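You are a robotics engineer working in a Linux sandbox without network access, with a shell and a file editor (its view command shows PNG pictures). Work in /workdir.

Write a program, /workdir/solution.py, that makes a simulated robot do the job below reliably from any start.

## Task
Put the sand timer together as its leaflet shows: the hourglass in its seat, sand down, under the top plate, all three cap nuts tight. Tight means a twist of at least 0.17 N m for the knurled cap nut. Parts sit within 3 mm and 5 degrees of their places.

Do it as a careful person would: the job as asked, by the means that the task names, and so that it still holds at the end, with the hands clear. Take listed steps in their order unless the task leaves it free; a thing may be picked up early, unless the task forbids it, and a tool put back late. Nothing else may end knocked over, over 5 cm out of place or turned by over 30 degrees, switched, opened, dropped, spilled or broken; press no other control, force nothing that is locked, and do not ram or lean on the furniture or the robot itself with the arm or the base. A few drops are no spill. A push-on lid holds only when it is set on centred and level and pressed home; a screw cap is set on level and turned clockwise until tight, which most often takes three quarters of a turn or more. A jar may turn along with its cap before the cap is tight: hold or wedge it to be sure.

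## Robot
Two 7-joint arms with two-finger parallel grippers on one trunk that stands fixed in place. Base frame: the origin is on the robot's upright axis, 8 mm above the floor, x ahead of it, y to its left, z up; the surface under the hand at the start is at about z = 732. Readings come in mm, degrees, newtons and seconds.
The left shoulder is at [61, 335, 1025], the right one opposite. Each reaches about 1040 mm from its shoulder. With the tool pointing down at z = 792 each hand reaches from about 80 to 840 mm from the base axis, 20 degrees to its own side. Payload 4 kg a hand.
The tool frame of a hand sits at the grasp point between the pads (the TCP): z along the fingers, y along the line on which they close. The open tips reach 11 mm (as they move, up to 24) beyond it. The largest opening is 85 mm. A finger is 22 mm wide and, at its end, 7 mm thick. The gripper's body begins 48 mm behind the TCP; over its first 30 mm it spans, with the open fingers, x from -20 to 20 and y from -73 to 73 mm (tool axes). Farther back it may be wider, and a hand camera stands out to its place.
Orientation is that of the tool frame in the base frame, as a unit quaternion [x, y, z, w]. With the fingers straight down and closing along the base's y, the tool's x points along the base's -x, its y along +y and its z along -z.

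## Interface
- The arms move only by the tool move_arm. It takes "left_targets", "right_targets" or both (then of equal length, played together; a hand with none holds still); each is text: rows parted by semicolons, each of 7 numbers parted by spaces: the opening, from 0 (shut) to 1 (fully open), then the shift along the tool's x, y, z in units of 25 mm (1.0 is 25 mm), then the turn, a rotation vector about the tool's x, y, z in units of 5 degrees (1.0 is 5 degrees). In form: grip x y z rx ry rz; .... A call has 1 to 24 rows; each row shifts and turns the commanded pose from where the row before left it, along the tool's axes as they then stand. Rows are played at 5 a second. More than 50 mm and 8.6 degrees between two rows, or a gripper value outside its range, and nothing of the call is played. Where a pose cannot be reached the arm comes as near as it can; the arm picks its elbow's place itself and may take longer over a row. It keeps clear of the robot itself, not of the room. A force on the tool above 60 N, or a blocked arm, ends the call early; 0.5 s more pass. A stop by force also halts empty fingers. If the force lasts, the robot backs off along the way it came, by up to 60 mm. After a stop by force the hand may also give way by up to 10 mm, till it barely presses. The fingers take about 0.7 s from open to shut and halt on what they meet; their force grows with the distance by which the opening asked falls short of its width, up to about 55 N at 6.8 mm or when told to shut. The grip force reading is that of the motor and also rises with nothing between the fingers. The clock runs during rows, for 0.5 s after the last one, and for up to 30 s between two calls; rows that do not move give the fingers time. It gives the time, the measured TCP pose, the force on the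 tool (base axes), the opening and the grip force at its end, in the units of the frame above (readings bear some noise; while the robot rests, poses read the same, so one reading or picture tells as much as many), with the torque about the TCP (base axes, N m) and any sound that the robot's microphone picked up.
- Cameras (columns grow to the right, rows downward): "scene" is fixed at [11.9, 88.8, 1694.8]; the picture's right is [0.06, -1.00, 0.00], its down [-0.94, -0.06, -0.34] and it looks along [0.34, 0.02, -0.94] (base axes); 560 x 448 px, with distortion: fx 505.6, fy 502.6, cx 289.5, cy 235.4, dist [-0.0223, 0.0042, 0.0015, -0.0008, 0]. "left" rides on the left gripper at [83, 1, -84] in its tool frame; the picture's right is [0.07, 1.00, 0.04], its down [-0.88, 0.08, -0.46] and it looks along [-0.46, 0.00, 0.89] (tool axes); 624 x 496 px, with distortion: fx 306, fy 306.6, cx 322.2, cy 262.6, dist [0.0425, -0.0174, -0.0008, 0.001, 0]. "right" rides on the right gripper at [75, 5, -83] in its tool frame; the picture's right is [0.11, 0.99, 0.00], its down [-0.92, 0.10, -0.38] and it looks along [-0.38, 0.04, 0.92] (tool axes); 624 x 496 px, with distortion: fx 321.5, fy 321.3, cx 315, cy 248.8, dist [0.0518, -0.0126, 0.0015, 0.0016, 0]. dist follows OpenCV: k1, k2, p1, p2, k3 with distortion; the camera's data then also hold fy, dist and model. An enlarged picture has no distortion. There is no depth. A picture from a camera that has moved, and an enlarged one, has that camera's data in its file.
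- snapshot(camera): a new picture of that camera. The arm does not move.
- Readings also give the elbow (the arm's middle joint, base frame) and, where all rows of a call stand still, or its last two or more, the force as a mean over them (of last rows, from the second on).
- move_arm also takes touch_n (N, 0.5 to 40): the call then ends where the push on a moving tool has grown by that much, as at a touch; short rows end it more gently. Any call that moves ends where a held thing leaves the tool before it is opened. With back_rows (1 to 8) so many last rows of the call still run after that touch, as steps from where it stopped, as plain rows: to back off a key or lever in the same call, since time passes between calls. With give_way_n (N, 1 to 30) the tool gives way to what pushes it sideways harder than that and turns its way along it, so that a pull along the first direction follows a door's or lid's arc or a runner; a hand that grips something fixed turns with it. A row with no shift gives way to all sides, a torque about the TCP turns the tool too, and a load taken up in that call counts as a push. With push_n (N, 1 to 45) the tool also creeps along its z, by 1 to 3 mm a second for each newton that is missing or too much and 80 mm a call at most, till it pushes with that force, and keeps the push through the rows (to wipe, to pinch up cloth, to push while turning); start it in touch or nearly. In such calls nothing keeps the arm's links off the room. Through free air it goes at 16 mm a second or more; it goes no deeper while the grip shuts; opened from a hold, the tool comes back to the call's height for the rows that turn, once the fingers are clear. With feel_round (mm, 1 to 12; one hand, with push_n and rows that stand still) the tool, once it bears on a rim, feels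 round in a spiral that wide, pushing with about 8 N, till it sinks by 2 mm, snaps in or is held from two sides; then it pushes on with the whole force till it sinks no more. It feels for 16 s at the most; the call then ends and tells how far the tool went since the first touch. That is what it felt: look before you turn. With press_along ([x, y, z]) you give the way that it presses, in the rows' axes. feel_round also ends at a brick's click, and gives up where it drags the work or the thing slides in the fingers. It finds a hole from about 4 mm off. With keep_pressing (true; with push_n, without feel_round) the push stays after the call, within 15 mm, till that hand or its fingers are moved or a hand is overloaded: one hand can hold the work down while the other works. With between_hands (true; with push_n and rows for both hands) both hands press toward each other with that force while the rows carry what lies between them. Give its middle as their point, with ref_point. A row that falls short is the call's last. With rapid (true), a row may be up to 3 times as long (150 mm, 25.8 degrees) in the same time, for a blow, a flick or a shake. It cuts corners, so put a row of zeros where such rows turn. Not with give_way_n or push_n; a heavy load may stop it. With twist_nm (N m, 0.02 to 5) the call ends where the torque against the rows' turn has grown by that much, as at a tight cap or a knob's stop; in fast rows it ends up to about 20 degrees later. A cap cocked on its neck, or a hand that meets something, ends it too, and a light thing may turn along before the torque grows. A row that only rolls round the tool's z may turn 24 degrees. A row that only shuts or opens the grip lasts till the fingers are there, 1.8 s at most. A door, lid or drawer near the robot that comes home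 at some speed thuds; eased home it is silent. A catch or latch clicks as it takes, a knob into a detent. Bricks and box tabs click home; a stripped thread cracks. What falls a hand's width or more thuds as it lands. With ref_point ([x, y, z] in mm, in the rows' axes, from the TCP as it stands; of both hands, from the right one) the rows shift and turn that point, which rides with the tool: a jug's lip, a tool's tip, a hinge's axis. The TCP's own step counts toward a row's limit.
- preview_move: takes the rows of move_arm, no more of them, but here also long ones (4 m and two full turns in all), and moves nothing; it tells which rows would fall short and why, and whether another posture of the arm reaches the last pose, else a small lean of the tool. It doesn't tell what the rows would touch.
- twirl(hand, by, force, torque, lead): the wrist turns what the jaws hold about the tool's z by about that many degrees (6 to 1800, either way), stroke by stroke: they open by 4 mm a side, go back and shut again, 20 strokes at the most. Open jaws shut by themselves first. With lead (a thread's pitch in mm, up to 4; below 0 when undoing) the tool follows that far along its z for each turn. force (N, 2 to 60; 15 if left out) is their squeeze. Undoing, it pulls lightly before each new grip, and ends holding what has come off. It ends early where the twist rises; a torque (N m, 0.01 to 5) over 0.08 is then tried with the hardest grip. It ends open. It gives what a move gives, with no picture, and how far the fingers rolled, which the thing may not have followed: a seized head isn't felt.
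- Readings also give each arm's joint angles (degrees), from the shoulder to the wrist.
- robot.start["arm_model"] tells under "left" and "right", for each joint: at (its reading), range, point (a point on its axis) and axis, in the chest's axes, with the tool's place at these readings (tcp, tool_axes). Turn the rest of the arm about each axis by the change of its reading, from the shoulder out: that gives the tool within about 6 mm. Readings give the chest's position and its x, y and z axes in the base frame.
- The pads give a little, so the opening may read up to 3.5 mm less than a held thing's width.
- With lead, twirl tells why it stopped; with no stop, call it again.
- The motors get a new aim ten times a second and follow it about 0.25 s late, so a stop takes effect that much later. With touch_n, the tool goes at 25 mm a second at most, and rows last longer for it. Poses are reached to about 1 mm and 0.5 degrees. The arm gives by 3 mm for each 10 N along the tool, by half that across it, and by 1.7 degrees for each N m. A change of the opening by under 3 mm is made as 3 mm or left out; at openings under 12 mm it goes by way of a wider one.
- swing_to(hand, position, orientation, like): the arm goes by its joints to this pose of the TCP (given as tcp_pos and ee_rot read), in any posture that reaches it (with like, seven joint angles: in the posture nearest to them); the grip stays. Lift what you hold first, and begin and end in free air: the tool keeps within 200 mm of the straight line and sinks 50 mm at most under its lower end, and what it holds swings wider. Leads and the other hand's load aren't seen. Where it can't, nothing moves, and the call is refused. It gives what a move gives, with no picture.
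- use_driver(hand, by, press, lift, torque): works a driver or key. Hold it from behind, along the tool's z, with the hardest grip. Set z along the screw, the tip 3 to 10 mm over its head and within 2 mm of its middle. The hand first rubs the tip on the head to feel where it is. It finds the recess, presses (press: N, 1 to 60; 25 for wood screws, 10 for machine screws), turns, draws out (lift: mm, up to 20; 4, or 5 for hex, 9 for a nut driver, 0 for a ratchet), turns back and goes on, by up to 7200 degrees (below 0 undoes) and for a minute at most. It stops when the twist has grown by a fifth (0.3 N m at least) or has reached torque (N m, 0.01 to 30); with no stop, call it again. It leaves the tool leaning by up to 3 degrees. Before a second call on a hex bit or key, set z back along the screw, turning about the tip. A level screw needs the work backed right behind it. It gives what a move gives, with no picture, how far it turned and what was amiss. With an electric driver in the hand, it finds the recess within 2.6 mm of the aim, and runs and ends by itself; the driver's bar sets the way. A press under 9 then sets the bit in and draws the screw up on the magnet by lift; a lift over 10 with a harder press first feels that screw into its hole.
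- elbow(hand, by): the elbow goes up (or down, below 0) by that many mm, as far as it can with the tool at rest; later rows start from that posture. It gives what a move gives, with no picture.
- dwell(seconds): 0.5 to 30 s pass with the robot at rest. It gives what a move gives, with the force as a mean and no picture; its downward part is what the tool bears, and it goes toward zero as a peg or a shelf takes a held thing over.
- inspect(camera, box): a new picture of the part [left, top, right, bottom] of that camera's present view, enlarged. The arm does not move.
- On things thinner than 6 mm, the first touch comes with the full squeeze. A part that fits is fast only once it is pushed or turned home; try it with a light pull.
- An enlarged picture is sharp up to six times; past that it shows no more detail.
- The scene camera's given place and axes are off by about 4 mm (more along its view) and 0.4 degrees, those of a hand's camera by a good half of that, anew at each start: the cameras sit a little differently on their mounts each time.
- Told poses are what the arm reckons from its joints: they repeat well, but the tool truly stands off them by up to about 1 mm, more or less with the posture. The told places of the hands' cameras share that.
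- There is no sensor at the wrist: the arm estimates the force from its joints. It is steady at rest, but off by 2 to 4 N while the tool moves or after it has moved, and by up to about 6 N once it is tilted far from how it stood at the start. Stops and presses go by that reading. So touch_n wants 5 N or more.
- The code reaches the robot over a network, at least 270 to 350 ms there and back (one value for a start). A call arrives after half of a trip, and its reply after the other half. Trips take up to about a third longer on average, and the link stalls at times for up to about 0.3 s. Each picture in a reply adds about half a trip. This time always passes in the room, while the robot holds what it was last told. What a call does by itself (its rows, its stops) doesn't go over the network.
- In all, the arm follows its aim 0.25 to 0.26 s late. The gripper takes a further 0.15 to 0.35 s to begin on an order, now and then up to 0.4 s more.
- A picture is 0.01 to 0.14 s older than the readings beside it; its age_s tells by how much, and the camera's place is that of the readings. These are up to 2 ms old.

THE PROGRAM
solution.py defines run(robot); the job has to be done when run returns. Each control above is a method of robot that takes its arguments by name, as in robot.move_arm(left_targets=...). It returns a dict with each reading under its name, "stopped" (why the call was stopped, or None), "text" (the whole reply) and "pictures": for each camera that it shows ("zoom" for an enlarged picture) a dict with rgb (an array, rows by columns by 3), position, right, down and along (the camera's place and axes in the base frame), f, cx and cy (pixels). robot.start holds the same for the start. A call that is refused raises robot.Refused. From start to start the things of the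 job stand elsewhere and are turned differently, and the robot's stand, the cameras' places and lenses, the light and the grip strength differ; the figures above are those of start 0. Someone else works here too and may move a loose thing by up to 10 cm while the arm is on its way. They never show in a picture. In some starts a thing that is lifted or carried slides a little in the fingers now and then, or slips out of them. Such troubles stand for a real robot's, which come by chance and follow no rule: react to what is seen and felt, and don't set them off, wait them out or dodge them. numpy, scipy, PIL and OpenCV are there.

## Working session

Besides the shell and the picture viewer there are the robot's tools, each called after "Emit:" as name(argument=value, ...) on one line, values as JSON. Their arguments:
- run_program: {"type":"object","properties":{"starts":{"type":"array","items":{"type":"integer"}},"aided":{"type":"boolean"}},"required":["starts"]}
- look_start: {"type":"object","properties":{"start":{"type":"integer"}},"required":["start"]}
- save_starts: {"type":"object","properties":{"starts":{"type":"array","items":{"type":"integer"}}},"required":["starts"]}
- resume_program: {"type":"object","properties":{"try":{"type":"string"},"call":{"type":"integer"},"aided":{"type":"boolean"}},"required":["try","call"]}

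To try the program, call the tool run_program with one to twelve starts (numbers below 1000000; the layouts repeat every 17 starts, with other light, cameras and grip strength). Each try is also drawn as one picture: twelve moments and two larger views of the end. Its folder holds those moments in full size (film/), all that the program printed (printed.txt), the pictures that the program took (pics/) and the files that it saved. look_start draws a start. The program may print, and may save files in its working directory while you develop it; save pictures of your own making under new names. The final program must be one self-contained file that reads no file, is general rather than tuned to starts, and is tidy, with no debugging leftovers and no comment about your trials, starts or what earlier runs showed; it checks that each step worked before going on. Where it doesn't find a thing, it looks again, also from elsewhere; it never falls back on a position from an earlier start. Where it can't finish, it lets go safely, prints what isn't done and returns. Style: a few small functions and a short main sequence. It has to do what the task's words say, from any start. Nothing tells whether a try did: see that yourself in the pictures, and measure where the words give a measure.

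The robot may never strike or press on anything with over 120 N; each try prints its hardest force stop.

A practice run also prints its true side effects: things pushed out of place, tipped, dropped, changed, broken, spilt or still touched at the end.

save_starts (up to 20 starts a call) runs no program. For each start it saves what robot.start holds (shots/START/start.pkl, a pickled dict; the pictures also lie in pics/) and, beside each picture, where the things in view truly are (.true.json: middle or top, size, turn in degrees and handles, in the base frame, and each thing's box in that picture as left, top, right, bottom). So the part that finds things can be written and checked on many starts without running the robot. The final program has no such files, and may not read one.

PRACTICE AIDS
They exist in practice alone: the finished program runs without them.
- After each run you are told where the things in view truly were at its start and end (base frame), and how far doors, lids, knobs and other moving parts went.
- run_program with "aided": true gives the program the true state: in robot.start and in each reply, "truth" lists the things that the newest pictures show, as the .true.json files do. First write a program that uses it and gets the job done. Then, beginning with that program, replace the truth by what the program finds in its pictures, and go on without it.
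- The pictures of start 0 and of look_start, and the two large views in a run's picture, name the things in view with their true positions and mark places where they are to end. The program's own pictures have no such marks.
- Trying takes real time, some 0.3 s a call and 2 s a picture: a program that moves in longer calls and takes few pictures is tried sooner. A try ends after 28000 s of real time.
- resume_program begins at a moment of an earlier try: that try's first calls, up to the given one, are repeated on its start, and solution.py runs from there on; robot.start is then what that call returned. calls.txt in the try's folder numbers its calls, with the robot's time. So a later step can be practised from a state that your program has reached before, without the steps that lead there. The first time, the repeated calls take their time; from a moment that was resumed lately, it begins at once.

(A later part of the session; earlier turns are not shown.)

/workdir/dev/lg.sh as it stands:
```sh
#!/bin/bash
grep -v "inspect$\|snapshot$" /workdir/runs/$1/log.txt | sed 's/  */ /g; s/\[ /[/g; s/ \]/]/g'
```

```bash
cd /workdir/dev; cat p6*.py p7*.py
```

```text
# ---------------------------------------------------------------- handling

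LEANS = (0, 15, -15, 30, 45)
QUARTER_TURN = {60: -30, -30: 60}   # taken at one lean and set down at the other, a part comes to lie on its next face


def examine(bench, part):
    """See on which face a loose part lies: from straight above if it has a bore, else at a slant."""
    if part in bench.missing:
        raise Trouble(f"the {part.kind.name} was not found")
    arm = bench.worker if apart(part.middle, bench.worker.shoulder) < 740 else bench.helper
    heading = arm.outward(part.middle)
    distance = np.clip(apart(part.middle, arm.shoulder) + (-60 if part.kind.bore else 15), 280, 640)
    make_way(bench, arm)
    arm.opening = FULL_OPEN
    travel(bench, arm, at_height(hand_pose(arm.shoulder + distance * toward(heading), heading), bench.table))
    view, others = arm.close_up(part.surface), [other for other in bench.parts if other not in (part, *bench.missing)]
    trials = [resting(part.kind, part.scale, part.foot, turned) for turned in (part.pose, np.eye(4), *lying(30))]
    scores = [fit(trial, [view], [trial, *others], level_slack(trial, 4), 6) for trial in trials]
    if max(scores) < 0.75:
        raise Trouble(f"the {part.kind.name} is not where it was expected")
    part.local = next(trial.pose for trial, score in zip(trials, scores) if score > max(scores) - 0.03)
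    if part.kind.bore and part.upright == (1 if shows_bore(part, view) else -1):
        part.local = resting(part.kind, part.scale, part.foot, part.pose @ rigid(turn=(180, 0, 0))).pose


def grasp_pose(bench, part, point, heading, lean):
    """The fingertips go as deep as they can while their corners stay above `point` and clear of the table."""
    def corner(angle):
        return 5 * np.cos(angle) + 11 * abs(np.sin(angle))

    axis = part.pose[:3, 2]
    slant = np.arccos(np.clip(-axis @ hand_pose(point, heading, lean)[:3, 2], 0, 1))
    pads = part.at(point) + axis * corner(slant)
    pads[2] = max(pads[2], bench.table + 2.5 + corner(np.radians(lean)))
    return backed(hand_pose(pads, heading, lean), TIP - 5)


def grasps(part):
    """Ways to take a part as (rank, point, heading, lean). For a tipped part, those that turn it up come first."""
    if not part.upright:
        grips = [(part.kind.grasps[0], bearing(part.pose[:3, 2]) + turn) for turn in (0, 180)]
    elif part.kind.three_fold:
        grips = [(point, bearing(part.place - part.at(point))) for point in part.kind.grasps]
    else:
        grips = [(part.kind.grasps[0], heading) for heading in range(0, 360, 15)]
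    for point, heading in grips:
        turning = () if part.upright == 1 else (-30 if toward(heading) @ part.pose[:3, 2] > 0.5 else 60,)
        yield from ((rank, point, heading, lean) for rank, lean in enumerate(turning + LEANS))


def clear_grasps(bench, part, obstacles):
    """Arms with their ways to a part, best first: the worker from straight above, wherever that is clear."""
    options = []
    for rank, *grasp in grasps(part):
        way = bench.approach(grasp_pose(bench, part, *grasp))
        arms = [arm for arm in bench.arms if all(arm.likes(pose, 145) for pose in way)]
        room = clearance(way, part.kind.width * part.scale + 18, obstacles) if arms else 0
        for arm in arms if room > 2 else ():
            ease = min(room, 30) - abs(arm.twist(way[-1])) / 40
            options.append(((-min(room, 9), rank, arm is bench.helper, -ease), arm, way))
    return [option[1:] for option in sorted(options, key=lambda option: option[0])]


def plan_grasp(bench, part):
    for arm, way in clear_grasps(bench, part, bench.obstacles(but=part)):
        make_way(bench, arm)
        if arm.reaches(*way):
            return arm, way[-1]
    raise Trouble(f"there is no clear way to the {part.kind.name}")


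def check_width(arm, kind, scale):
    if abs(arm.width - kind.width * scale) > 2.5:
        raise Trouble(f"the {arm.side} hand has no proper hold of the {kind.name}")


def check_hold(bench, arm, part):
    """See how the part lies in the fingers."""
    check_width(arm, part.kind, part.scale)
    slack = {HOURGLASS: (2, 1, 0.5, 1, 3, 0), PLATE: (2, 1, 0.5, 0.5, 1, 1), NUT: (2, 1, 0, 0, 0, 0)}
    locate(bench, arm, part, slack[part.kind], reach=4)


def pick(bench, arm, part, pose):
    """Take a part, looking at it once more from close by, and lift it a little."""
    turn = (heading_of(pose) + 180 - part.yaw) * part.upright
    part.local = part.pose @ rigid(turn=UP * (turn - wrap(turn, 120) * part.kind.three_fold))
    grip = inv(part.pose) @ pose
    arm.opening = part.kind.width * part.scale + 18
    travel(bench, arm, bench.approach(pose)[0])
    arm.creep(*bench.approach(pose)[1:3])
    locate(bench, arm, part)
    arm.creep(*[backed(part.pose @ grip, gap) for gap in (20, 6, 0)])
    arm.jaws(0)
    check_width(arm, part.kind, part.scale)
    part.hand_to(arm)
    arm.grasp_lean = round(lean_of(pose))
    arm.move(raised(arm.aim, 8), backed(raised(arm.aim, 8), 42), step=10)
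    check_width(arm, part.kind, part.scale)


def let_go(bench, arm):
    """Open a little and leave along the fingers, or else upward."""
    arm.jaws(min(arm.width + 11, FULL_OPEN))
    distance = np.clip(bench.table + CRUISE - arm.pose[2, 3], 0, 80)
    away = backed(arm.aim, distance)
    arm.move(away if arm.reaches(away) else raised(arm.aim, distance), step=8)


def set_down(bench, arm):
    """Put a held part on bare table in the worker's reach; a part taken for it gets its quarter turn."""
    def leaves_room_to_turn(goal):
        ways = clear_grasps(bench, Part(part.kind, goal @ part.local, part.scale), bench.obstacles(but=part))
        return any(round(lean_of(way[-1])) in QUARTER_TURN for _, way in ways[:1])

    part, lean = bench.load(arm), arm.grasp_lean
    laid = resting(part.kind, part.scale, 0, (hand_pose(UP, 0, QUARTER_TURN.get(lean, lean)) @ part.local).round())
    turns = (0, 60, -60) if laid.upright == 1 and abs(lean) < 30 else (70, -70, 40, -40)
    goal = free_spot(bench, arm, laid.pose @ inv(part.local), part.middle, turns,
                     lambda goal: laid.upright == 1 or leaves_room_to_turn(goal))
    bench.room[apart(GRID, goal[:3, 3]) < 50] = 0
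    travel(bench, arm, goal)
    arm.creep(raised(goal, 20))
    arm.feel(38)
    part.local, part.carrier = goal @ part.local, None
    let_go(bench, arm)


def fetch(bench, part):
    """Get a part upright into the worker's upright hand, first moving it nearer or turning it up if need be."""
    for _ in range(6):
        examine(bench, part)
        level = part.pose[2, 2] > 0.998 and part.foot[2] < bench.table + 6
        arm, pose = plan_grasp(bench, part)
        pick(bench, arm, part, pose)
        if level and arm is bench.worker and arm.grasp_lean == 0:
            return
        set_down(bench, arm)
    raise Trouble(f"the {part.kind.name} could not be taken upright")


# ---------------------------------------------------------------- the steps

SWEEP = lathe((3, 30), (44, 52), (70, 72), (104, 106), (150, 106))   # the room that a hand needs to turn a nut


def mount(bench, part, seat):
    """Lower the held part to `seat` on the frame, feeling round for the place where it sinks."""
    arm, frame = bench.worker, bench.frame
    sink = part.kind.sink * part.scale

    def hand(x=0.0, y=0.0, z=0.0):
        return frame.pose @ seat @ rigid((x, y, sink + z)) @ inv(part.local)

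    def look():
        arm.move(at_height(arm.aim, hand(z=24)[2, 3]), hand(x=55 * (part.kind is PLATE), z=24), step=10)
        locate(bench, arm, frame)
        check_hold(bench, arm, part)

    def sunk(x, y):
        arm.creep(*[hand(x, y, z) for z in (17, 11)])
        if not arm.feel(sink + 21):
            raise Trouble(f"there is nothing under the {part.kind.name}")
        return hand()[2, 3] - arm.pose[2, 3]

    if part.kind is NUT:    # it sinks so little that the height of its underside is felt first, beside the bore
        look()
        part.local = part.local @ rigid(UP * np.clip(sunk(0, 4.3 * part.scale), -4, 4))
    for x, y in ((0, 0), (1.3, 0), (-1.3, 0), (0, 1.3), (0, -1.3), (2.6, 0), (-2.6, 0)):
        look()
        if sunk(x, y) > max(0.6 * sink, sink - 4):
            break
    else:
        raise Trouble(f"the {part.kind.name} does not go into its place")
    part.carrier, part.local = frame, seat
    let_go(bench, arm)


def over(bench, arm, point):
    """The fingertips at a point on the frame, turned so that the camera sees it against the table, not the wood."""
    inward = bearing(bench.frame.place - point)
    return backed(hand_pose(point, inward + np.clip(wrap(arm.outward(point) - inward), -90, 90)), TIP)


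def install(bench, part, put):
    """Fetch a part, put it on the frame, see that it sits right and, if it is a nut, tighten it."""
    arm, frame = bench.worker, bench.frame
    if part.carrier is frame:
        make_way(bench, arm)
        travel(bench, arm, over(bench, arm, part.place))
    else:
        fetch(bench, part)
        put(bench, part)
    seat = part.local
    locate(bench, arm, frame)
    locate(bench, arm, part)
    shift, turn = between(seat, part.local)
    if norm(shift) > 2.5 or norm(turn) > 3:
        part.local = seat
        raise Trouble(f"the {part.kind.name} does not sit right")
    if part.kind is not PLATE:
        part.local = seat
    if part.kind is NUT:
        tighten(bench, part)
    bench.finished.append(part)


def handiest(bench, part, seats):
    """Of seats that differ only by a turn, the one that leaves the wrist least twisted."""
    return min(seats, key=lambda seat: abs(bench.worker.twist(bench.frame.pose @ seat @ inv(part.local))))


def put_hourglass(bench, glass):
    arm, frame = bench.worker, bench.frame
    side = bearing(glass.place - frame.place)
    seat = handiest(bench, glass, [rigid(UP * SEAT * frame.scale, UP * (side + turn - frame.yaw)) for turn in (75, -75)])
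    lookout = rigid(min(apart(glass.place, frame.place), 190) * toward(side) + UP * 40)
    arm.move(lookout @ frame.pose @ seat @ inv(glass.local), step=12)
    locate(bench, arm, frame)
    check_hold(bench, arm, glass)
    travel(bench, arm, frame.pose @ seat @ inv(glass.local))
    mount(bench, glass, seat)


def put_plate(bench, plate):
    frame = bench.frame
    seat = handiest(bench, plate, [rigid(UP * SHOULDER * frame.scale, UP * turn) for turn in POST_ANGLES])
    travel(bench, bench.worker, frame.pose @ seat @ rigid((55, 0, 0)) @ inv(plate.local))
    mount(bench, plate, seat)


def put_nut(bench, nut):
    frame = bench.frame
    free = [post for post in POSTS if all(apart(frame.at(post), part.place) > 20 for part in bench.finished)]
    post = min(free, key=lambda post: apart(frame.at(post), nut.place))
    place = frame.scale * (post + UP * (STUD_TIP - NUT.sink))
    seat = rigid(place, UP * (heading_of(over(bench, bench.worker, frame.at(post))) + 180 - frame.yaw))
    travel(bench, bench.worker, frame.pose @ seat @ inv(nut.local))
    mount(bench, nut, seat)


def plan_hold(bench, arm, nut):
    """An arm's way to another post than this nut's, clear of all that the turning hand sweeps, if there is one."""
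    frame, options = bench.frame, []
    sweep = (*nut.place[:2], frame.at(UP * PLATE_TOP)[2]) + rings(SWEEP, 36)
    posts = frame.at(POSTS + UP * WAIST)
    for post in posts[apart(posts, nut.place) > 20]:
        points = bench.obstacles()
        points = np.vstack([points[(apart(points, post) > 6) | (abs(points[:, 2] - post[2]) > 50)], sweep])
        for lean, turn in itertools.product((65, 80), range(-90, 91, 10)):
            way = bench.approach(backed(hand_pose(post, bearing(frame.place - post) + turn, lean), 13))
            room = clearance(way[1:], arm.opening, points) if all(map(arm.likes, way)) else 0
            if room > 2:
                options.append((min(room, 12) - abs(turn) / 20 - lean / 5, way))
    return next((way for _, way in sorted(options, key=lambda option: -option[0]) if arm.reaches(*way)), None)


def hold_frame(bench, nut):
    """Bring one hand over the nut and let the other grip a post. Gives the two in this order."""
    frame = bench.frame
    for turner, holder in ((bench.worker, bench.helper), (bench.helper, bench.worker)):
        make_way(bench, turner)
        travel(bench, turner, over(bench, turner, nut.place))
        locate(bench, turner, frame)
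        holder.opening = 26
        way = plan_hold(bench, holder, nut)
        if way:
            holder.move(way[0])
            locate(bench, turner, frame)
            holder.creep(*way[1:])
            holder.jaws(0)
            check_width(holder, FRAME, frame.scale)
            return turner, holder
    raise Trouble("no post is within reach")


def tighten(bench, nut):
    """With the frame held, turn the nut down until it is tight."""
    arm, holder = hold_frame(bench, nut)

    def on_nut():
        return over(bench, arm, nut.at(NUT.grasps[0]))

    def gap_under_nut():
        arm.opening = NUT.width * nut.scale + 12
        arm.move(at_height(arm.aim, on_nut()[2, 3] + 30), raised(on_nut(), 30), step=10)
        locate(bench, arm, bench.frame)
        locate(bench, arm, nut, (0.2, 0.2, 3, 0, 0, 0), reach=3)
        return nut.local[2, 3] - PLATE_TOP * nut.scale

    gap_under_nut()
    for _ in range(8):
        arm.creep(*[raised(on_nut(), height) for height in (18, 6, 0)])
        tight = arm.screw(900) and arm.screw(90)
        gap = gap_under_nut()
        if tight:
            break
    let_go(bench, holder)
    park(bench, holder)
    if not tight or gap > 2:
        raise Trouble("the nut does not come down tight on the plate")


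def make_safe(bench):
    """Put down what is held and let go of everything else."""
    for arm in (bench.worker, bench.helper):
        part = bench.load(arm)
        if part and arm.width > 8:
            set_down(bench, arm)
        else:
            if part:
                part.hand_to(None)
            let_go(bench, arm)


def withdraw(bench):
    make_safe(bench)
    for arm in (bench.helper, bench.worker):
        park(bench, arm)


def attempt(bench, step, *arguments):
    """Do a step; after trouble, look at the whole table anew and try again."""
    for retry in range(12):
        try:
            if retry and step is not withdraw:
                withdraw(bench)
                survey(bench)
            step(bench, *arguments)
            return True
        except (Trouble, bench.robot.Refused) as trouble:
            print(f"Trouble: {trouble}.")
    return False


def run(robot):
    bench = Bench(robot)
    steps = [("find the parts", survey), ("measure the frame", measure),
             ("seat the hourglass", install, bench.hourglass, put_hourglass),
             ("put the top plate on", install, bench.plate, put_plate)]
    steps += [(f"fit and tighten nut {number}", install, nut, put_nut) for number, nut in enumerate(bench.nuts, 1)]
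    while steps and attempt(bench, *steps[0][1:]):
        steps.pop(0)
    attempt(bench, withdraw)
    print("Not done: " + ", ".join(step[0] for step in steps) + "." if steps else "The sand timer is assembled.")
```

```bash
cd /workdir/dev; cat dbg.py drop.py; cat t16.py
```

```text
# ======== debugging wrapper (development only)
import pickle, time, traceback
_run = run
def log(*a):
    with open('log.txt', 'a') as f: f.write(' '.join(map(str, a)) + '\n')
_fit = fit
def fit(part, views, scene, slack, reach, *a, **k):
    b = part.local; q = _fit(part, views, scene, slack, reach, *a, **k); d = between(b, part.local)
    if traceback.extract_stack()[-2].name == '<listcomp>' or traceback.extract_stack()[-2].name == 'examine': EX.append('%.2f' % q); return q
    if len(views) > 1 and q < 0.6: return q
    log('   FIT', part.kind.name, 'held' if isinstance(part.carrier, Arm) else '', len(views), 'q%.2f' % q, 'd', d[0], d[1], 'at', part.local[:3, 3], '%.1f' % part.yaw, 's%.3f' % part.scale)
    return q
EX = []
_examine, _bore = examine, shows_bore
def shows_bore(*a):
    c = _bore(*a); EX.append('bore %.3f' % c); return c
def examine(bench, part):
    EX.clear()
    try: _examine(bench, part)
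    finally: log('   EXAM', part.kind.name, 'up', part.upright, part.middle, 'axis', part.pose[:3, 2], *EX)
_cal = calibrate
def calibrate(frame, views, *a, **k):
    q = _cal(frame, views, *a, **k); log('   CAL', frame.place, '%.1f s%.3f' % (frame.yaw, frame.scale), *between(np.eye(4), views[-1].arm.camera_error)); return q
_creep, _feel = Arm.creep, Arm.feel
def creep(self, *poses):
    for p in poses:
        _creep(self, p); self.last = p; log('   ERR', *between(p, self.pose))
def feel(self, depth):
    r = _feel(self, depth); log('   FEEL', *between(self.last, self.pose)); return r
Arm.creep, Arm.feel = creep, feel
_print = print
def print(*a): log('PRINT', *a); _print(*a)
class Spy:
    def __init__(s, robot):
        for c in ('left', 'right'):
            if c not in robot.start['pictures']: robot.start['pictures'][c] = robot.snapshot(camera=c)['pictures'][c]
        s.r = robot; s.start = robot.start; s.Refused = robot.Refused; s.rec = [('start', {}, s.slim(robot.start))]
    def slim(s, r):
        r = dict(r); r['pictures'] = {c: {k: (v if k != 'rgb' else int(np.asarray(v).sum())) for k, v in p.items()} for c, p in r.get('pictures', {}).items()}
        return r
    def __getattr__(s, name):
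        def call(**kw):
            who = [f.name for f in traceback.extract_stack()[:-1]]
            who = '>'.join(w for w in dict.fromkeys(who[len(who) - who[::-1].index('run'):]) if not w.startswith('<') and w not in ('attempt', 'move', 'install', 'fetch'))
            try: r = getattr(s.r, name)(**kw)
            except s.Refused as e:
                s.rec.append((name, kw, str(e))); log(len(s.rec) - 1, who, name, 'REFUSED', e); raise
            s.rec.append((name, kw, s.slim(r)))
            side = kw.get('hand') or ('left' if 'left_targets' in kw else 'right')
            extra = [l[:150].replace("the force on the tool changed by as much as was asked; the commanded pose now lies on the row's line, as far along as", 'TOUCH') for l in r['text'].split('\n') if not l.startswith(('left_', 'right_', 'chest', 't:', 'right joints', 'left joints'))]
            if 't' in r:
                g = lambda k: r[side + '_' + k]
                R = Rotation.from_quat(g('ee_rot')).as_matrix()
                log(len(s.rec) - 1, who, side[0], 't%.0f' % r['t'], g('tcp_pos'), 'h%.1f l%.1f' % (wrap(heading_of(R)), np.degrees(np.arctan2(R[2, 0], -R[2, 2]))), 'F', g('wrist_force'), 'w', g('gripper_width'), g('grip_force'), 'q7', g('joint angles')[6], 'ez', g('elbow')[2], *extra)
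            else: log(len(s.rec) - 1, who, name, *(extra if name == 'preview_move' else []))
            return r
        return call
def run(robot):
    np.set_printoptions(precision=2, suppress=True, linewidth=200)
    spy = Spy(robot); t = time.time()
    try: _run(spy)
    finally:
        log('real', time.time() - t, 'cpu', time.process_time())
        pickle.dump(spy.rec, open('rec.pkl', 'wb'))

# ==== experiment: let each kind of part fall once or twice somewhere on its way, to exercise the recovery
_travel, LEFT = travel, {'hourglass': 1, 'top plate': 2, 'cap nut': 3}
def travel(bench, arm, goal):
    part = bench.load(arm); caller = traceback.extract_stack()[-2].name
    if part and LEFT[part.kind.name] and caller.startswith('put_'):
        LEFT[part.kind.name] -= 1
        rng = np.random.default_rng(int(abs(arm.pose[0, 3]) * 1000))
        path = arm.path(route(bench, arm, goal), 14); k = rng.integers(1, len(path))
        if part.kind is HOURGLASS: k = max(k, len(path) - 1 - k % 8)
        for first in range(0, k, ROWS): arm.reading = arm.robot.move_arm(**arm.targets(path[first:min(first + ROWS, k) + 1]))
        arm.opening = arm.width + 6; tail = (path[k:k + 4] + [path[-1]] * 4)[:4]
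        arm.reading = arm.robot.move_arm(**arm.targets(tail)); arm.aim = arm.pose; arm.opening = 0
        arm.reading = arm.robot.move_arm(**arm.targets([arm.aim] * 5))
        raise Trouble(f'TEST DROP of the {part.kind.name} at {k}/{len(path)} {arm.pose[:3, 3].round()}')
    _travel(bench, arm, goal)
_find_parts = find_parts
def find_parts(bench):
    _find_parts(bench)
    log('   FOUND', *[(p.kind.name[:3], p.middle.round().tolist(), p.pose[:3, 2].round(2).tolist()) if p not in bench.missing else 'MISSING' for p in bench.parts if p not in bench.finished])
    T = {}
    for n, kw, r in bench.robot.rec[-24:]:
        if n == 'snapshot':
            for t in r.get('truth', []):
                if t['name'] in ('hourglass', 'three-armed top plate', 'knurled cap nut', 'sand timer frame'): T[tuple(t['centre'])] = (t['name'][-5:], t['centre'], t.get('tilt'))
    log('   TRUTH', *T.values())
from off import *
# usage: t16.py width run:call ...
w=int(sys.argv[1]); ims=[]; cache={}
for a in sys.argv[2:]:
    run,c=a.split(':'); 
    if run not in cache: cache[run]=load(run)[1]
    for c in c.split(','):
        v=min([v for v in cache[run] if v.call>=int(c)],key=lambda v:v.call); im=bgr(v); cv2.putText(im,run[9:]+':'+str(v.call),(5,40),0,1.3,(255,255,0),2); ims.append(cv2.resize(im,(w,int(w*496/624)),interpolation=cv2.INTER_AREA))
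n=1248//w
while len(ims)%n: ims.append(ims[0]*0)
cv2.imwrite('/tmp/a.png',np.vstack([np.hstack(ims[i:i+n]) for i in range(0,len(ims),n)]))
```

```bash
cd /workdir; dev/lg.sh 026_start10 | grep -v "ERR\|preview_move" | awk '/^15[0-9] /{f=1} f' | cut -c1-230 | head -120
```

```text
150 pick>creep r t314 [355.1, -7.1, 867.6] h143.3 l-30.0 F [2.7, -1.1, 0.8] w 44.1 0.1 q7 34.3 ez 1342.9
151 pick>creep r t316 [357.9, -9.2, 848.2] h143.2 l-30.0 F [1.4, -2.1, 0.3] w 44.1 0.0 q7 32.3 ez 1334.1
152 pick>creep r t319 [373.8, -21.1, 813.6] h143.2 l-30.0 F [2.2, -0.7, -0.5] w 44.1 0.0 q7 29.7 ez 1318.0
 FIT hourglass 1 q0.61 d [0. 0.81 0.71] [0.04 0. -0.] at [501.92 -115.82 762.61] 93.2 s0.991
154 pick>creep r t321 [382.1, -26.7, 796.0] h143.2 l-30.0 F [2.2, 0.0, -0.9] w 44.1 0.1 q7 28.4 ez 1308.0
155 pick>creep r t323 [387.9, -30.5, 784.2] h143.7 l-30.0 F [1.9, -1.1, -0.2] w 44.1 0.0 q7 28.4 ez 1301.0
156 pick>creep r t324 [388.6, -32.5, 778.3] h143.2 l-30.0 F [3.3, -0.8, 0.1] w 44.1 0.1 q7 26.9 ez 1298.0
157 pick>jaws r t326 [388.6, -32.3, 778.6] h143.3 l-30.0 F [3.3, -0.8, 0.3] w 25.6 82.8 q7 26.9 ez 1298.9
158 pick r t328 [372.1, -20.0, 822.4] h143.4 l-29.9 F [2.1, -1.2, -1.8] w 25.6 82.6 q7 30.9 ez 1324.0
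160 set_down>travel r t334 [399.2, -62.8, 932.9] h99.0 l59.8 F [-0.1, -2.2, -1.1] w 25.6 82.4 q7 84.8 ez 1208.1
161 set_down>travel r t337 [452.3, -135.0, 932.1] h98.9 l59.9 F [-2.1, -0.2, -1.3] w 25.6 82.4 q7 88.6 ez 1188.0
162 set_down>creep r t339 [451.4, -135.5, 902.0] h99.0 l60.0 F [-1.7, -2.0, 0.5] w 25.6 83.4 q7 90.3 ez 1167.0
163 set_down>feel r t343 [451.5, -135.4, 883.1] h99.0 l60.0 F [0.1, 0.0, 0.7] w 25.6 82.3 q7 91.3 ez 1154.1 stopped in row 15 (right hand): TOUCH 
 FEEL [-15.73 -0.27 9.72] [0.2 0.03 0.03]
164 set_down>let_go>jaws r t345 [451.4, -135.4, 883.1] h98.8 l60.0 F [0.1, 0.1, 0.2] w 37.2 0.0 q7 91.3 ez 1154.1
166 set_down>let_go r t348 [462.2, -204.8, 922.9] h98.9 l59.9 F [-0.2, -1.7, -1.0] w 37.2 0.1 q7 92.6 ez 1173.0
167 examine>make_way>park r t349 [461.2, -204.5, 985.9] h98.8 l60.0 F [-0.5, -0.7, -0.6] w 37.2 0.0 q7 89.2 ez 1211.0
169 examine>make_way>park r t354 [378.1, -520.9, 1078.9] h-60.0 l0.1 F [2.5, -0.7, -0.1] w 37.2 0.0 q7 -8.6 ez 1426.0
170 examine>make_way>park>swing r t362 [380.1, -520.3, 1080.5] h-60.1 l-0.3 F [1.1, -2.3, -0.5] w 37.2 0.0 q7 -28.5 ez 1440.8
171 examine>travel l t366 [462.9, -131.3, 985.7] h-48.8 l-0.0 F [0.1, -0.3, -0.1] w 85.1 0.0 q7 -9.6 ez 1310.0
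 EXAM hourglass up 1 [447.41 -116.97 805.23] axis [0. -0. 1.] 1.00 1.00 0.04 0.00 0.00 0.04 0.29 0.09 0.01 0.00 0.00 0.05 0.13 0.15
174 pick>travel l t370 [450.5, -116.6, 986.0] h-44.7 l0.1 F [-0.5, -0.7, 1.1] w 44.5 0.1 q7 -15.0 ez 1326.0
175 pick>creep l t372 [447.2, -117.8, 962.0] h-44.8 l-0.1 F [-0.4, -0.5, 0.7] w 44.5 0.1 q7 -15.5 ez 1323.0
176 pick>creep l t375 [446.8, -116.7, 923.0] h-45.3 l-0.0 F [-0.7, 0.7, 0.9] w 44.5 0.0 q7 -15.8 ez 1316.0
 FIT hourglass 1 q1.00 d [-0.05 0.05 0.] [0. 0. -1.37] at [447.41 -117.04 740.8] 133.6 s0.991
178 pick>creep l t377 [447.8, -117.2, 902.8] h-46.1 l-0.0 F [-1.6, 0.1, 1.6] w 44.5 0.1 q7 -15.7 ez 1309.9
179 pick>creep l t379 [446.9, -116.7, 888.5] h-46.6 l-0.0 F [-0.9, 0.4, 1.3] w 44.5 0.1 q7 -15.6 ez 1305.9
180 pick>creep l t380 [447.8, -117.1, 882.9] h-46.6 l-0.0 F [0.2, 0.7, 1.2] w 44.5 0.0 q7 -15.6 ez 1303.9
181 pick>jaws l t382 [447.8, -117.1, 882.9] h-46.6 l0.0 F [0.4, 1.0, 1.4] w 26.4 82.4 q7 -15.7 ez 1304.1
182 pick l t385 [447.8, -117.0, 933.6] h-46.6 l0.1 F [-1.2, -0.1, -0.8] w 26.4 82.6 q7 -14.3 ez 1318.0
183 put_hourglass l t387 [457.6, -91.2, 935.3] h-2.1 l0.3 F [-0.6, 0.2, -0.7] w 26.4 83.1 q7 -51.9 ez 1335.0
 FIT frame 1 q1.00 d [0.28 0.23 0.] [0. 0. 0.07] at [510.14 90.01 740.8] -0.2 s0.991
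 FIT hourglass held 1 q1.00 d [-0.89 0.15 -0.51] [-0.01 -0.11 -0.] at [0.54 1.02 142.61] 178.1 s0.991
186 put_hourglass>travel l t393 [511.4, 90.8, 932.6] h-1.5 l0.3 F [0.2, -0.3, 0.1] w 26.4 82.8 q7 -34.7 ez 1375.0
187 put_hourglass>mount>look l t394 [510.8, 90.2, 924.3] h-1.6 l0.3 F [-0.2, 0.0, -0.1] w 26.4 83.0 q7 -34.9 ez 1372.8
 FIT frame 1 q0.99 d [-0.67 -0.32 0.] [0. 0. 0.14] at [509.47 89.7 740.8] -0.0 s0.991
 FIT hourglass held 1 q1.00 d [0.39 -0.12 0.18] [0.23 0.56 -0.] at [0.15 0.9 142.43] 178.6 s0.991
190 put_hourglass>mount>sunk>creep l t397 [510.4, 89.4, 916.7] h-2.0 l-0.5 F [-0.7, 0.0, 0.3] w 26.4 82.6 q7 -34.8 ez 1369.1
191 put_hourglass>mount>sunk>creep l t398 [510.7, 89.8, 911.2] h-1.8 l-0.5 F [-0.9, 0.8, 1.2] w 26.4 82.8 q7 -36.0 ez 1366.0
192 put_hourglass>mount>sunk>feel l t402 [510.9, 89.0, 895.5] h-2.0 l-0.5 F [-0.4, 0.0, 1.7] w 26.4 82.8 q7 -36.2 ez 1362.3 stopped in row 16 (left hand): TOUCH t
 FEEL [0.64 0.5 15.77] [0.09 -0.03 0.13]
193 put_hourglass>mount>let_go>jaws l t404 [510.9, 88.9, 895.5] h-2.0 l-0.5 F [-0.2, -0.1, 1.5] w 37.6 0.0 q7 -36.2 ez 1362.3
195 put_hourglass>mount>let_go l t407 [511.1, 89.3, 975.9] h-2.0 l-0.5 F [0.0, -0.5, 0.3] w 37.6 0.0 q7 -34.3 ez 1380.9
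 FIT frame 1 q1.00 d [0.17 0.06 0.] [0. 0. 0.06] at [509.64 89.76 740.8] 0.0 s0.991
 FIT hourglass 1 q1.00 d [-0.01 -0.08 0.] [0. 0. -1.48] at [0.01 0.08 12.29] 177.0 s0.991
198 examine>travel l t411 [311.9, -70.9, 986.1] h-57.4 l-0.1 F [-0.6, 0.3, 1.5] w 84.7 0.0 q7 -14.7 ez 1393.9
 EXAM top plate up 1 [345.08 -120.42 747.04] axis [0. 0. 1.] 1.00 0.08 0.03 0.20 0.04 0.16 0.13 0.15 0.03 0.20 0.04 0.14 0.01 0.14 bore 0.000
201 pick>travel l t416 [306.1, -120.9, 987.0] h1.0 l-0.1 F [-0.8, 0.2, 1.0] w 36.9 0.2 q7 -70.6 ez 1382.8
202 pick>creep l t421 [305.5, -121.6, 871.6] h1.1 l-0.1 F [-0.8, 0.5, 1.3] w 36.9 0.1 q7 -72.8 ez 1354.2
203 pick>creep l t423 [306.1, -120.9, 847.0] h1.1 l-0.1 F [-0.3, -0.1, 2.0] w 36.9 0.0 q7 -73.2 ez 1344.9
204 pick>creep l t426 [304.9, -121.8, 806.7] h1.1 l-0.2 F [-0.3, -0.3, -0.1] w 36.9 0.1 q7 -74.1 ez 1327.0
 FIT top plate 1 q0.02 d [2.16 -0.69 0.] [0. 0. 10.43] at [342.91 -119.77 740.8] -168.7 s0.991
PRINT Trouble: the top plate is not where it was expected.
206 withdraw>make_safe>let_go>jaws l t428 [305.0, -121.9, 807.1] h0.6 l-0.1 F [-0.7, -0.7, 0.9] w 48.1 0.1 q7 -73.7 ez 1328.1
208 withdraw>make_safe>let_go l t432 [305.4, -121.4, 887.5] h0.6 l-0.1 F [0.1, 0.9, -0.1] w 48.1 0.0 q7 -72.3 ez 1358.9
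209 withdraw>make_safe>let_go>jaws r t434 [380.1, -520.2, 1080.7] h-60.1 l-0.1 F [1.0, -1.4, -0.3] w 48.1 0.0 q7 -28.5 ez 1441.1
211 withdraw>make_safe>let_go r t435 [380.1, -520.2, 1080.7] h-60.1 l-0.1 F [1.0, -1.4, -0.3] w 48.1 0.0 q7 -28.5 ez 1441.1
212 withdraw>park l t436 [305.2, -120.7, 988.4] h0.6 l-0.1 F [0.5, 0.0, -0.2] w 48.1 0.0 q7 -69.9 ez 1383.9
214 withdraw>park l t441 [378.2, 522.1, 1078.7] h60.3 l-0.6 F [0.0, -0.7, 0.6] w 48.1 0.0 q7 -24.3 ez 1439.9
215 withdraw>park>swing l t443 [380.4, 519.7, 1080.1] h60.3 l-0.2 F [-1.3, -0.2, 0.5] w 48.1 0.1 q7 -28.0 ez 1441.1
216 survey>travel l t446 [359.8, 319.6, 1074.9] h90.0 l-0.1 F [-0.6, 1.0, -0.8] w 85.1 0.0 q7 -91.3 ez 1445.1
218 survey>travel l t450 [340.2, 120.2, 1075.4] h75.0 l0.0 F [-0.9, 0.3, 0.9] w 85.1 0.1 q7 -115.0 ez 1443.1
220 survey>travel l t453 [560.0, 119.4, 1075.7] h75.0 l0.0 F [-0.5, 0.2, 0.9] w 85.1 0.0 q7 -104.8 ez 1373.9
222 survey>travel l t457 [580.4, 318.6, 1075.1] h90.2 l-0.1 F [-0.5, 0.3, 0.9] w 85.1 0.0 q7 -96.8 ez 1388.9
224 survey>make_way>park l t459 [580.4, 320.2, 1074.7] h90.2 l-0.1 F [-0.9, 0.4, 1.5] w 85.1 0.1 q7 -96.6 ez 1388.9
226 survey>make_way>park l t462 [379.7, 519.9, 1080.4] h60.1 l-0.3 F [-0.8, 0.6, 0.0] w 85.1 0.0 q7 -31.2 ez 1440.0
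227 survey>make_way>park>swing l t464 [380.2, 519.8, 1079.5] h60.1 l-0.3 F [-1.0, 0.0, -0.3] w 85.1 0.1 q7 -28.3 ez 1441.1
228 survey>travel r t467 [360.5, -319.8, 1076.6] h-90.2 l-0.4 F [2.0, -1.3, -1.9] w 85.1 0.0 q7 -91.2 ez 1445.0
230 survey>travel r t470 [341.0, -120.9, 1077.3] h-75.2 l-0.1 F [0.8, -1.9, -0.5] w 85.1 0.0 q7 -115.5 ez 1443.0
232 survey>travel r t474 [560.9, -120.2, 1078.7] h-75.2 l-0.1 F [0.3, -2.8, -0.1] w 85.1 0.0 q7 -105.9 ez 1372.1
234 survey>travel r t478 [580.6, -319.9, 1077.5] h-90.2 l-0.1 F [0.5, -1.0, -0.8] w 85.1 0.1 q7 -97.8 ez 1388.8
 FIT frame 8 q0.99 d [-0.28 -0.09 0.] [0. 0. -0.32] at [509.72 89.91 740.8] -0.3 s0.991
 FIT top plate 8 q1.00 d [0.66 -0.89 0.] [0. 0. -2.77] at [328.58 -37.26 740.8] 63.2 s0.991
 FIT cap nut 8 q1.00 d [0.03 -0.59 0.] [0. 0. 0.31] at [540.03 -78.09 740.8] 0.3 s0.991
 FIT cap nut 8 q1.00 d [-0.8 -0.26 0.] [0. 0. 0.39] at [371.7 134.74 740.8] 0.4 s0.991
 FIT cap nut 8 q0.99 d [0.77 -0.51 0.] [0. 0. -0.04] at [458.27 281.99 740.8] -0.0 s0.991
 FOUND ('fra', [510.0, 90.0, 820.0], [0.0, 0.0, 1.0]) ('top', [329.0, -37.0, 747.0], [0.0, 0.0, 1.0]) ('cap', [540.0, -78.0, 749.0], [0.0, 0.0, 1.0]) ('cap', [372.0, 135.0, 749.0], [0.0, 0.0, 1.0]) ('cap', [458.0, 282.0, 749.0], [
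 TRUTH ('frame', [510.0, 90.0, 820.0], 0) ('glass', [510.0, 90.0, 818.0], 0) ('plate', [321.0, -38.0, 747.0], 0) ('p nut', [458.0, 282.0, 749.0], 0) ('p nut', [372.0, 135.0, 749.0], 0) ('p nut', [540.0, -78.0, 749.0], 0)
236 examine>make_way>park r t482 [580.6, -319.9, 1077.5] h-90.2 l-0.1 F [0.5, -1.1, -0.8] w 85.1 0.1 q7 -97.7 ez 1388.8
238 examine>make_way>park r t485 [380.2, -519.8, 1081.4] h-60.3 l-0.2 F [1.9, -0.8, -1.3] w 85.1 0.1 q7 -32.2 ez 1439.8
239 examine>make_way>park>swing r t487 [380.4, -519.6, 1080.5] h-60.3 l-0.1 F [0.5, -1.7, -0.1] w 85.1 0.1 q7 -28.7 ez 1440.8
240 examine>travel l t492 [293.5, 11.7, 985.6] h-54.0 l0.2 F [-0.5, -0.3, 0.8] w 85.1 0.1 q7 -12.4 ez 1422.9
 EXAM top plate up 1 [328.91 -36.92 747.04] axis [0. 0. 1.] 1.00 0.08 0.03 0.21 0.03 0.15 0.13 0.18 0.03 0.21 0.05 0.17 0.14 0.14 bore 0.000
243 pick>travel l t497 [289.9, -38.7, 985.2] h3.4 l-0.1 F [-0.7, 0.3, 0.2] w 37.6 0.1 q7 -70.2 ez 1415.0
244 pick>creep l t503 [289.5, -38.7, 867.9] h3.4 l-0.1 F [-1.0, 0.4, 1.2] w 37.6 0.1 q7 -74.1 ez 1385.9
245 pick>creep l t504 [289.3, -38.9, 848.3] h3.4 l-0.1 F [-0.5, -0.1, 1.5] w 37.6 0.1 q7 -75.7 ez 1379.1
246 pick>creep l t507 [289.6, -39.0, 806.6] h3.4 l-0.1 F [-0.8, -0.3, 0.5] w 37.6 0.0 q7 -77.4 ez 1360.1
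 FIT top plate 1 q0.94 d [-0.07 0.29 0.] [0. 0. -0.02] at [328.99 -37.21 740.8] -176.7 s0.991
248 pick>creep l t510 [289.0, -39.4, 786.2] h3.4 l-0.1 F [-0.3, -0.1, 0.9] w 37.6 0.1 q7 -78.2 ez 1350.0
249 pick>creep l t511 [289.6, -39.3, 772.8] h2.9 l0.2 F [-0.8, -0.4, 1.5] w 37.6 0.1 q7 -78.8 ez 1343.0
250 pick>creep l t513 [289.4, -40.2, 766.9] h3.4 l-0.1 F [-0.4, -0.2, 2.2] w 37.6 0.0 q7 -78.9 ez 1340.1
251 pick>jaws l t515 [289.4, -40.1, 767.2] h3.4 l-0.0 F [-0.6, -0.1, 2.4] w 19.2 82.6 q7 -78.9 ez 1340.1
252 pick l t517 [289.7, -39.7, 817.3] h3.4 l-0.1 F [-0.4, -0.5, 0.0] w 19.2 82.3 q7 -76.4 ez 1366.0
253 put_plate>travel l t522 [389.9, 82.7, 936.4] h-33.0 l-0.2 F [-0.4, -0.8, -0.2] w 19.2 82.4 q7 -21.1 ez 1405.0
254 put_plate>travel l t523 [407.6, 105.5, 955.6] h-39.8 l0.1 F [-0.9, -1.0, 0.5] w 24.9 0.1 q7 -10.0 ez 1408.0 heard: thud
255 put_plate>travel l t525 [407.7, 105.6, 955.6] h-39.7 l0.0 F [-0.6, -0.8, 0.4] w 0.0 66.2 q7 -10.1 ez 1407.9
PRINT Trouble: TEST DROP of the top plate at 20/31 [408. 106. 956.].
256 withdraw>make_safe>let_go>jaws l t527 [407.7, 105.5, 955.6] h-39.7 l0.0 F [-0.7, -0.8, 0.3] w 10.8 0.1 q7 -10.1 ez 1407.9
258 withdraw>make_safe>let_go l t529 [408.4, 106.3, 986.1] h-39.7 l0.0 F [-1.0, 0.0, 0.9] w 10.8 0.0 q7 -8.3 ez 1414.0
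259 withdraw>make_safe>let_go>jaws r t530 [380.5, -519.6, 1080.3] h-60.3 l-0.1 F [1.7, -2.0, 1.3] w 85.1 0.0 q7 -28.7 ez 1440.8
261 withdraw>make_safe>let_go r t532 [380.4, -519.6, 1080.3] h-60.3 l-0.1 F [1.7, -2.0, 1.2] w 85.1 0.0 q7 -28.7 ez 1440.8
262 withdraw>park l t533 [408.3, 106.1, 985.7] h-39.7 l0.0 F [-1.1, -0.3, 1.0] w 10.8 0.1 q7 -8.3 ez 1414.0
264 withdraw>park l t537 [381.1, 520.8, 1080.0] h60.0 l0.1 F [-2.1, -0.2, 0.8] w 10.8 0.1 q7 -30.1 ez 1441.0
265 withdraw>park>swing l t538 [380.1, 520.1, 1080.3] h59.8 l0.1 F [-0.9, 0.0, 1.0] w 10.8 0.1 q7 -28.1 ez 1440.9
266 survey>travel l t542 [360.2, 320.7, 1075.4] h89.9 l0.0 F [-0.4, 0.3, 0.3] w 85.1 0.0 q7 -91.2 ez 1445.0
268 survey>travel l t545 [340.1, 119.8, 1075.2] h75.0 l0.2 F [-0.5, 0.6, 0.1] w 85.1 0.1 q7 -115.4 ez 1442.9
270 survey>travel l t549 [559.5, 120.2, 1075.8] h75.2 l-0.1 F [-0.7, -0.3, -0.3] w 85.1 0.0 q7 -105.1 ez 1374.0
272 survey>travel l t552 [579.7, 319.6, 1075.2] h90.1 l-0.2 F [-0.1, 0.1, 1.0] w 85.1 0.1 q7 -96.8 ez 1389.1
274 survey>make_way>park l t554 [579.7, 319.6, 1075.2] h90.1 l-0.2 F [0.1, 0.0, 0.9] w 85.1 0.1 q7 -96.8 ez 1389.1
276 survey>make_way>park l t557 [379.7, 519.0, 1080.7] h60.1 l0.1 F [-0.4, -1.6, 0.8] w 85.1 0.2 q7 -31.5 ez 1441.0
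277 survey>make_way>park>swing l t559 [380.1, 519.7, 1079.6] h60.2 l-0.3 F [-0.3, -0.5, 0.7] w 85.1 0.3 q7 -28.2 ez 1441.1
278 survey>travel r t562 [360.5, -320.7, 1075.2] h-89.8 l-0.2 F [1.2, -2.8, 0.2] w 85.1 0.1 q7 -91.0 ez 1446.0
280 survey>travel r t564 [339.7, -119.8, 1074.2] h-75.0 l0.2 F [2.6, -1.0, -1.3] w 85.1 0.0 q7 -115.9 ez 1442.9
282 survey>travel r t568 [560.4, -119.6, 1075.6] h-75.0 l0.2 F [1.1, -0.9, -1.9] w 85.1 0.1 q7 -105.0 ez 1372.9
284 survey>travel r t572 [580.8, -318.4, 1075.5] h-90.0 l0.0 F [1.8, -0.5, 0.4] w 85.1 0.0 q7 -96.9 ez 1389.1
 FIT frame 8 q0.96 d [-0.32 -0.09 0.] [0. 0. -0.21] at [509.68 89.91 740.8] -0.2 s0.991
 FIT top plate 8 q0.87 d [0.06 -0.77 0.] [0. 0. -0.73] at [413.26 107.64 740.8] 95.3 s0.991
 FIT top plate 8 q0.99 d [0.45 0.26 -0.72] [-11.47 6.66 0.05] at [414.69 107.92 748.08] 95.4 s0.991
 FIT cap nut 8 q0.95 d [-0.76 -0.18 0.] [0. 0. 0.3] at [371.74 134.82 740.8] 0.3 s0.991
 FIT cap nut 8 q1.00 d [0.03 -0.5 0.] [0. 0. 0.07] at [540.03 -78. 740.8] 0.1 s0.991
```

```bash
cd /workdir; dev/lg.sh 026_start10 | grep -n "PRINT\|TRUTH\|thud\|stopped in\|FOUND" | cut -c1-330 | sed -n 8,50p
```

```text
122: FOUND ('fra', [510.0, 90.0, 820.0], [0.0, 0.0, 1.0]) ('hou', [574.0, -64.0, 763.0], [-0.34, -0.94, 0.0]) ('top', [344.0, -121.0, 747.0], [0.0, 0.0, 1.0]) ('cap', [372.0, 135.0, 749.0], [0.0, 0.0, 1.0]) ('cap', [458.0, 282.0, 749.0], [0.0, 0.0, 1.0]) ('cap', [540.0, -78.0, 749.0], [0.0, 0.0, 1.0])
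123: TRUTH ('frame', [510.0, 90.0, 820.0], 0) ('glass', [575.0, -63.0, 762.0], 89) ('plate', [337.0, -121.0, 747.0], 0) ('p nut', [458.0, 282.0, 749.0], 0) ('p nut', [372.0, 135.0, 749.0], 0) ('p nut', [540.0, -78.0, 749.0], 0)
156:133 set_down>feel r t275 [398.5, -40.8, 782.3] h-37.0 l0.1 F [1.7, -0.4, 0.8] w 26.8 82.4 q7 -77.9 ez 1349.9 stopped in row 14 (right hand): TOUCH 
193:163 set_down>feel r t343 [451.5, -135.4, 883.1] h99.0 l60.0 F [0.1, 0.0, 0.7] w 25.6 82.3 q7 91.3 ez 1154.1 stopped in row 15 (right hand): TOUCH 
230:192 put_hourglass>mount>sunk>feel l t402 [510.9, 89.0, 895.5] h-2.0 l-0.5 F [-0.4, 0.0, 1.7] w 26.4 82.8 q7 -36.2 ez 1362.3 stopped in row 16 (left hand): TOUCH t
247:PRINT Trouble: the top plate is not where it was expected.
275: FOUND ('fra', [510.0, 90.0, 820.0], [0.0, 0.0, 1.0]) ('top', [329.0, -37.0, 747.0], [0.0, 0.0, 1.0]) ('cap', [540.0, -78.0, 749.0], [0.0, 0.0, 1.0]) ('cap', [372.0, 135.0, 749.0], [0.0, 0.0, 1.0]) ('cap', [458.0, 282.0, 749.0], [0.0, 0.0, 1.0])
276: TRUTH ('frame', [510.0, 90.0, 820.0], 0) ('glass', [510.0, 90.0, 818.0], 0) ('plate', [321.0, -38.0, 747.0], 0) ('p nut', [458.0, 282.0, 749.0], 0) ('p nut', [372.0, 135.0, 749.0], 0) ('p nut', [540.0, -78.0, 749.0], 0)
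300:254 put_plate>travel l t523 [407.6, 105.5, 955.6] h-39.8 l0.1 F [-0.9, -1.0, 0.5] w 24.9 0.1 q7 -10.0 ez 1408.0 heard: thud
302:PRINT Trouble: TEST DROP of the top plate at 20/31 [408. 106. 956.].
331: FOUND ('fra', [510.0, 90.0, 820.0], [0.0, 0.0, 1.0]) ('top', [413.0, 109.0, 754.0], [-0.21, 0.09, 0.97]) ('cap', [372.0, 135.0, 749.0], [0.0, 0.0, 1.0]) ('cap', [540.0, -78.0, 749.0], [0.0, 0.0, 1.0]) ('cap', [458.0, 282.0, 749.0], [0.0, 0.0, 1.0])
332: TRUTH ('frame', [510.0, 90.0, 820.0], 0) ('glass', [510.0, 90.0, 818.0], 0) ('plate', [413.0, 117.0, 753.0], 13) ('p nut', [458.0, 282.0, 749.0], 0) ('p nut', [372.0, 135.0, 749.0], 0) ('p nut', [540.0, -78.0, 749.0], 0)
359:306 set_down>feel l t625 [342.1, 5.0, 769.0] h-48.9 l-6.5 F [0.2, -1.7, 0.9] w 20.3 82.8 q7 -39.8 ez 1313.2 stopped in row 17 (left hand): TOUCH t
385:PRINT Trouble: TEST DROP of the top plate at 23/27 [464. 172. 956.].
413: FOUND ('fra', [510.0, 90.0, 820.0], [0.0, 0.0, 1.0]) ('top', [436.0, 162.0, 747.0], [0.0, 0.0, 1.0]) ('cap', [354.0, 133.0, 749.0], [0.0, 0.0, 1.0]) ('cap', [540.0, -78.0, 749.0], [0.0, 0.0, 1.0]) ('cap', [458.0, 282.0, 749.0], [0.0, 0.0, 1.0])
414: TRUTH ('frame', [510.0, 90.0, 820.0], 0) ('glass', [555.0, 46.0, 771.0], 104) ('plate', [429.0, 164.0, 747.0], 180) ('p nut', [458.0, 282.0, 749.0], 0) ('p nut', [354.0, 132.0, 749.0], 0) ('p nut', [540.0, -78.0, 749.0], 0)
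442:377 set_down>feel l t764 [370.3, 59.5, 769.1] h-116.7 l15.0 F [-0.8, -0.1, 0.6] w 19.2 82.4 q7 74.4 ez 1333.0 stopped in row 17 (left hand): TOUCH t
476:404 set_down>feel r t821 [361.4, -3.6, 831.2] h115.6 l-29.9 F [2.7, -2.2, 1.0] w 19.2 82.9 q7 62.4 ez 1294.0 stopped in row 13 (right hand): TOUCH 
510:431 set_down>feel r t886 [321.1, -33.1, 763.5] h-28.3 l60.3 F [3.2, -0.9, 0.4] w 19.2 82.4 q7 -165.0 ez 1224.1 stopped in row 16 (right hand): TOUCH 
546:459 put_plate>mount>sunk>feel l t952 [490.9, 124.3, 905.0] h-60.1 l-0.1 F [-0.7, 0.8, 1.1] w 19.2 82.7 q7 16.8 ez 1372.0 stopped in row 21 (left hand): TOUCH t
572:479 put_nut>travel l t991 [422.5, 128.2, 940.9] h-27.5 l0.2 F [-0.9, 0.2, 0.0] w 26.0 0.1 q7 -14.5 ez 1412.0 heard: thud
574:PRINT Trouble: TEST DROP of the cap nut at 10/20 [422. 128. 941.].
601: FOUND ('fra', [510.0, 90.0, 820.0], [0.0, 0.0, 1.0]) ('cap', [540.0, -78.0, 749.0], [0.0, 0.0, 1.0]) ('cap', [458.0, 282.0, 749.0], [0.0, 0.0, 1.0]) ('cap', [378.0, 98.0, 749.0], [0.0, 0.0, 1.0])
602: TRUTH ('frame', [510.0, 90.0, 820.0], 0) ('glass', [555.0, 46.0, 771.0], 104) ('plate', [506.0, 83.0, 884.0], 0) ('p nut', [458.0, 282.0, 749.0], 0) ('p nut', [378.0, 98.0, 751.0], 90) ('p nut', [540.0, -78.0, 749.0], 0)
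628:PRINT Trouble: TEST DROP of the cap nut at 21/22 [491. 57. 956.].
663: FOUND ('fra', [510.0, 89.0, 820.0], [0.0, 0.0, 1.0]) ('cap', [458.0, 282.0, 749.0], [0.0, 0.0, 1.0]) ('cap', [377.0, 98.0, 749.0], [0.0, 0.0, 1.0]) MISSING
664: TRUTH ('frame', [510.0, 90.0, 820.0], 0) ('glass', [555.0, 46.0, 771.0], 104) ('plate', [506.0, 82.0, 884.0], 0) ('p nut', [458.0, 282.0, 749.0], 0) ('p nut', [378.0, 98.0, 751.0], 90) ('p nut', [497.0, 69.0, 899.0], 0)
693: FOUND ('fra', [510.0, 89.0, 820.0], [0.0, 0.0, 1.0]) ('cap', [458.0, 282.0, 749.0], [0.0, 0.0, 1.0]) ('cap', [377.0, 98.0, 749.0], [0.0, 0.0, 1.0]) MISSING
694: TRUTH ('frame', [510.0, 90.0, 820.0], 0) ('glass', [555.0, 46.0, 771.0], 104) ('plate', [506.0, 82.0, 884.0], 0) ('p nut', [458.0, 282.0, 749.0], 0) ('p nut', [378.0, 98.0, 751.0], 90) ('p nut', [497.0, 69.0, 899.0], 0)
720:PRINT Trouble: TEST DROP of the cap nut at 20/22 [490. 125. 956.].
763: FOUND ('fra', [510.0, 89.0, 820.0], [0.0, 0.0, 1.0]) ('cap', [378.0, 98.0, 749.0], [0.0, 0.0, 1.0]) MISSING MISSING
764: TRUTH ('frame', [510.0, 90.0, 820.0], 0) ('glass', [554.0, 46.0, 771.0], 104) ('plate', [506.0, 82.0, 884.0], 0) ('p nut', [490.0, 124.0, 903.0], 0) ('p nut', [378.0, 98.0, 751.0], 90) ('p nut', [497.0, 69.0, 899.0], 0)
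801: FOUND ('fra', [510.0, 89.0, 820.0], [0.0, 0.0, 1.0]) ('cap', [378.0, 98.0, 749.0], [0.0, 0.0, 1.0]) MISSING MISSING
802: TRUTH ('frame', [510.0, 90.0, 820.0], 0) ('glass', [554.0, 46.0, 771.0], 104) ('plate', [506.0, 82.0, 884.0], 0) ('p nut', [490.0, 124.0, 903.0], 0) ('p nut', [378.0, 98.0, 751.0], 90) ('p nut', [497.0, 69.0, 899.0], 0)
829:679 set_down>feel l t1378 [345.2, -1.3, 769.8] h21.0 l0.5 F [-1.4, -0.4, 2.2] w 20.3 82.4 q7 -60.2 ez 1345.0 stopped in row 16 (left hand): TOUCH t
857:700 set_down>feel l t1428 [312.2, -65.5, 765.4] h14.6 l60.0 F [1.8, -0.5, 1.6] w 20.3 82.5 q7 18.4 ez 1221.1 stopped in row 15 (left hand): TOUCH t
888:723 put_nut>mount>sunk>feel l t1475 [488.7, 51.3, 930.1] h-30.3 l-0.4 F [-0.8, -0.5, 2.4] w 20.7 82.3 q7 150.4 ez 1332.1 stopped in row 7 (left hand): TOUCH th
893:PRINT Trouble: the cap nut is not where it was expected.
898:730 withdraw>make_safe>set_down>feel l t1490 [431.4, -60.8, 767.2] h-46.6 l-0.3 F [-1.2, -0.6, 1.6] w 20.7 83.1 q7 145.5 ez 1241.0 stopped in row 19 (left hand): TOUCH t
948: FOUND ('fra', [510.0, 89.0, 820.0], [0.0, 0.0, 1.0]) ('cap', [431.0, -61.0, 751.0], [-0.41, 0.91, 0.0]) MISSING MISSING
949: TRUTH ('frame', [510.0, 90.0, 820.0], 0) ('glass', [554.0, 46.0, 771.0], 104) ('plate', [506.0, 83.0, 884.0], 0) ('p nut', [490.0, 124.0, 903.0], 0) ('p nut', [431.0, -61.0, 749.0], 0) ('p nut', [498.0, 69.0, 899.0], 0)
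986: FOUND ('fra', [510.0, 89.0, 820.0], [0.0, 0.0, 1.0]) ('cap', [431.0, -61.0, 749.0], [0.0, 0.0, 1.0]) MISSING MISSING
987: TRUTH ('frame', [510.0, 90.0, 820.0], 0) ('glass', [554.0, 46.0, 771.0], 104) ('plate', [506.0, 83.0, 884.0], 0) ('p nut', [490.0, 124.0, 903.0], 0) ('p nut', [431.0, -61.0, 749.0], 0) ('p nut', [498.0, 69.0, 899.0], 0)
```

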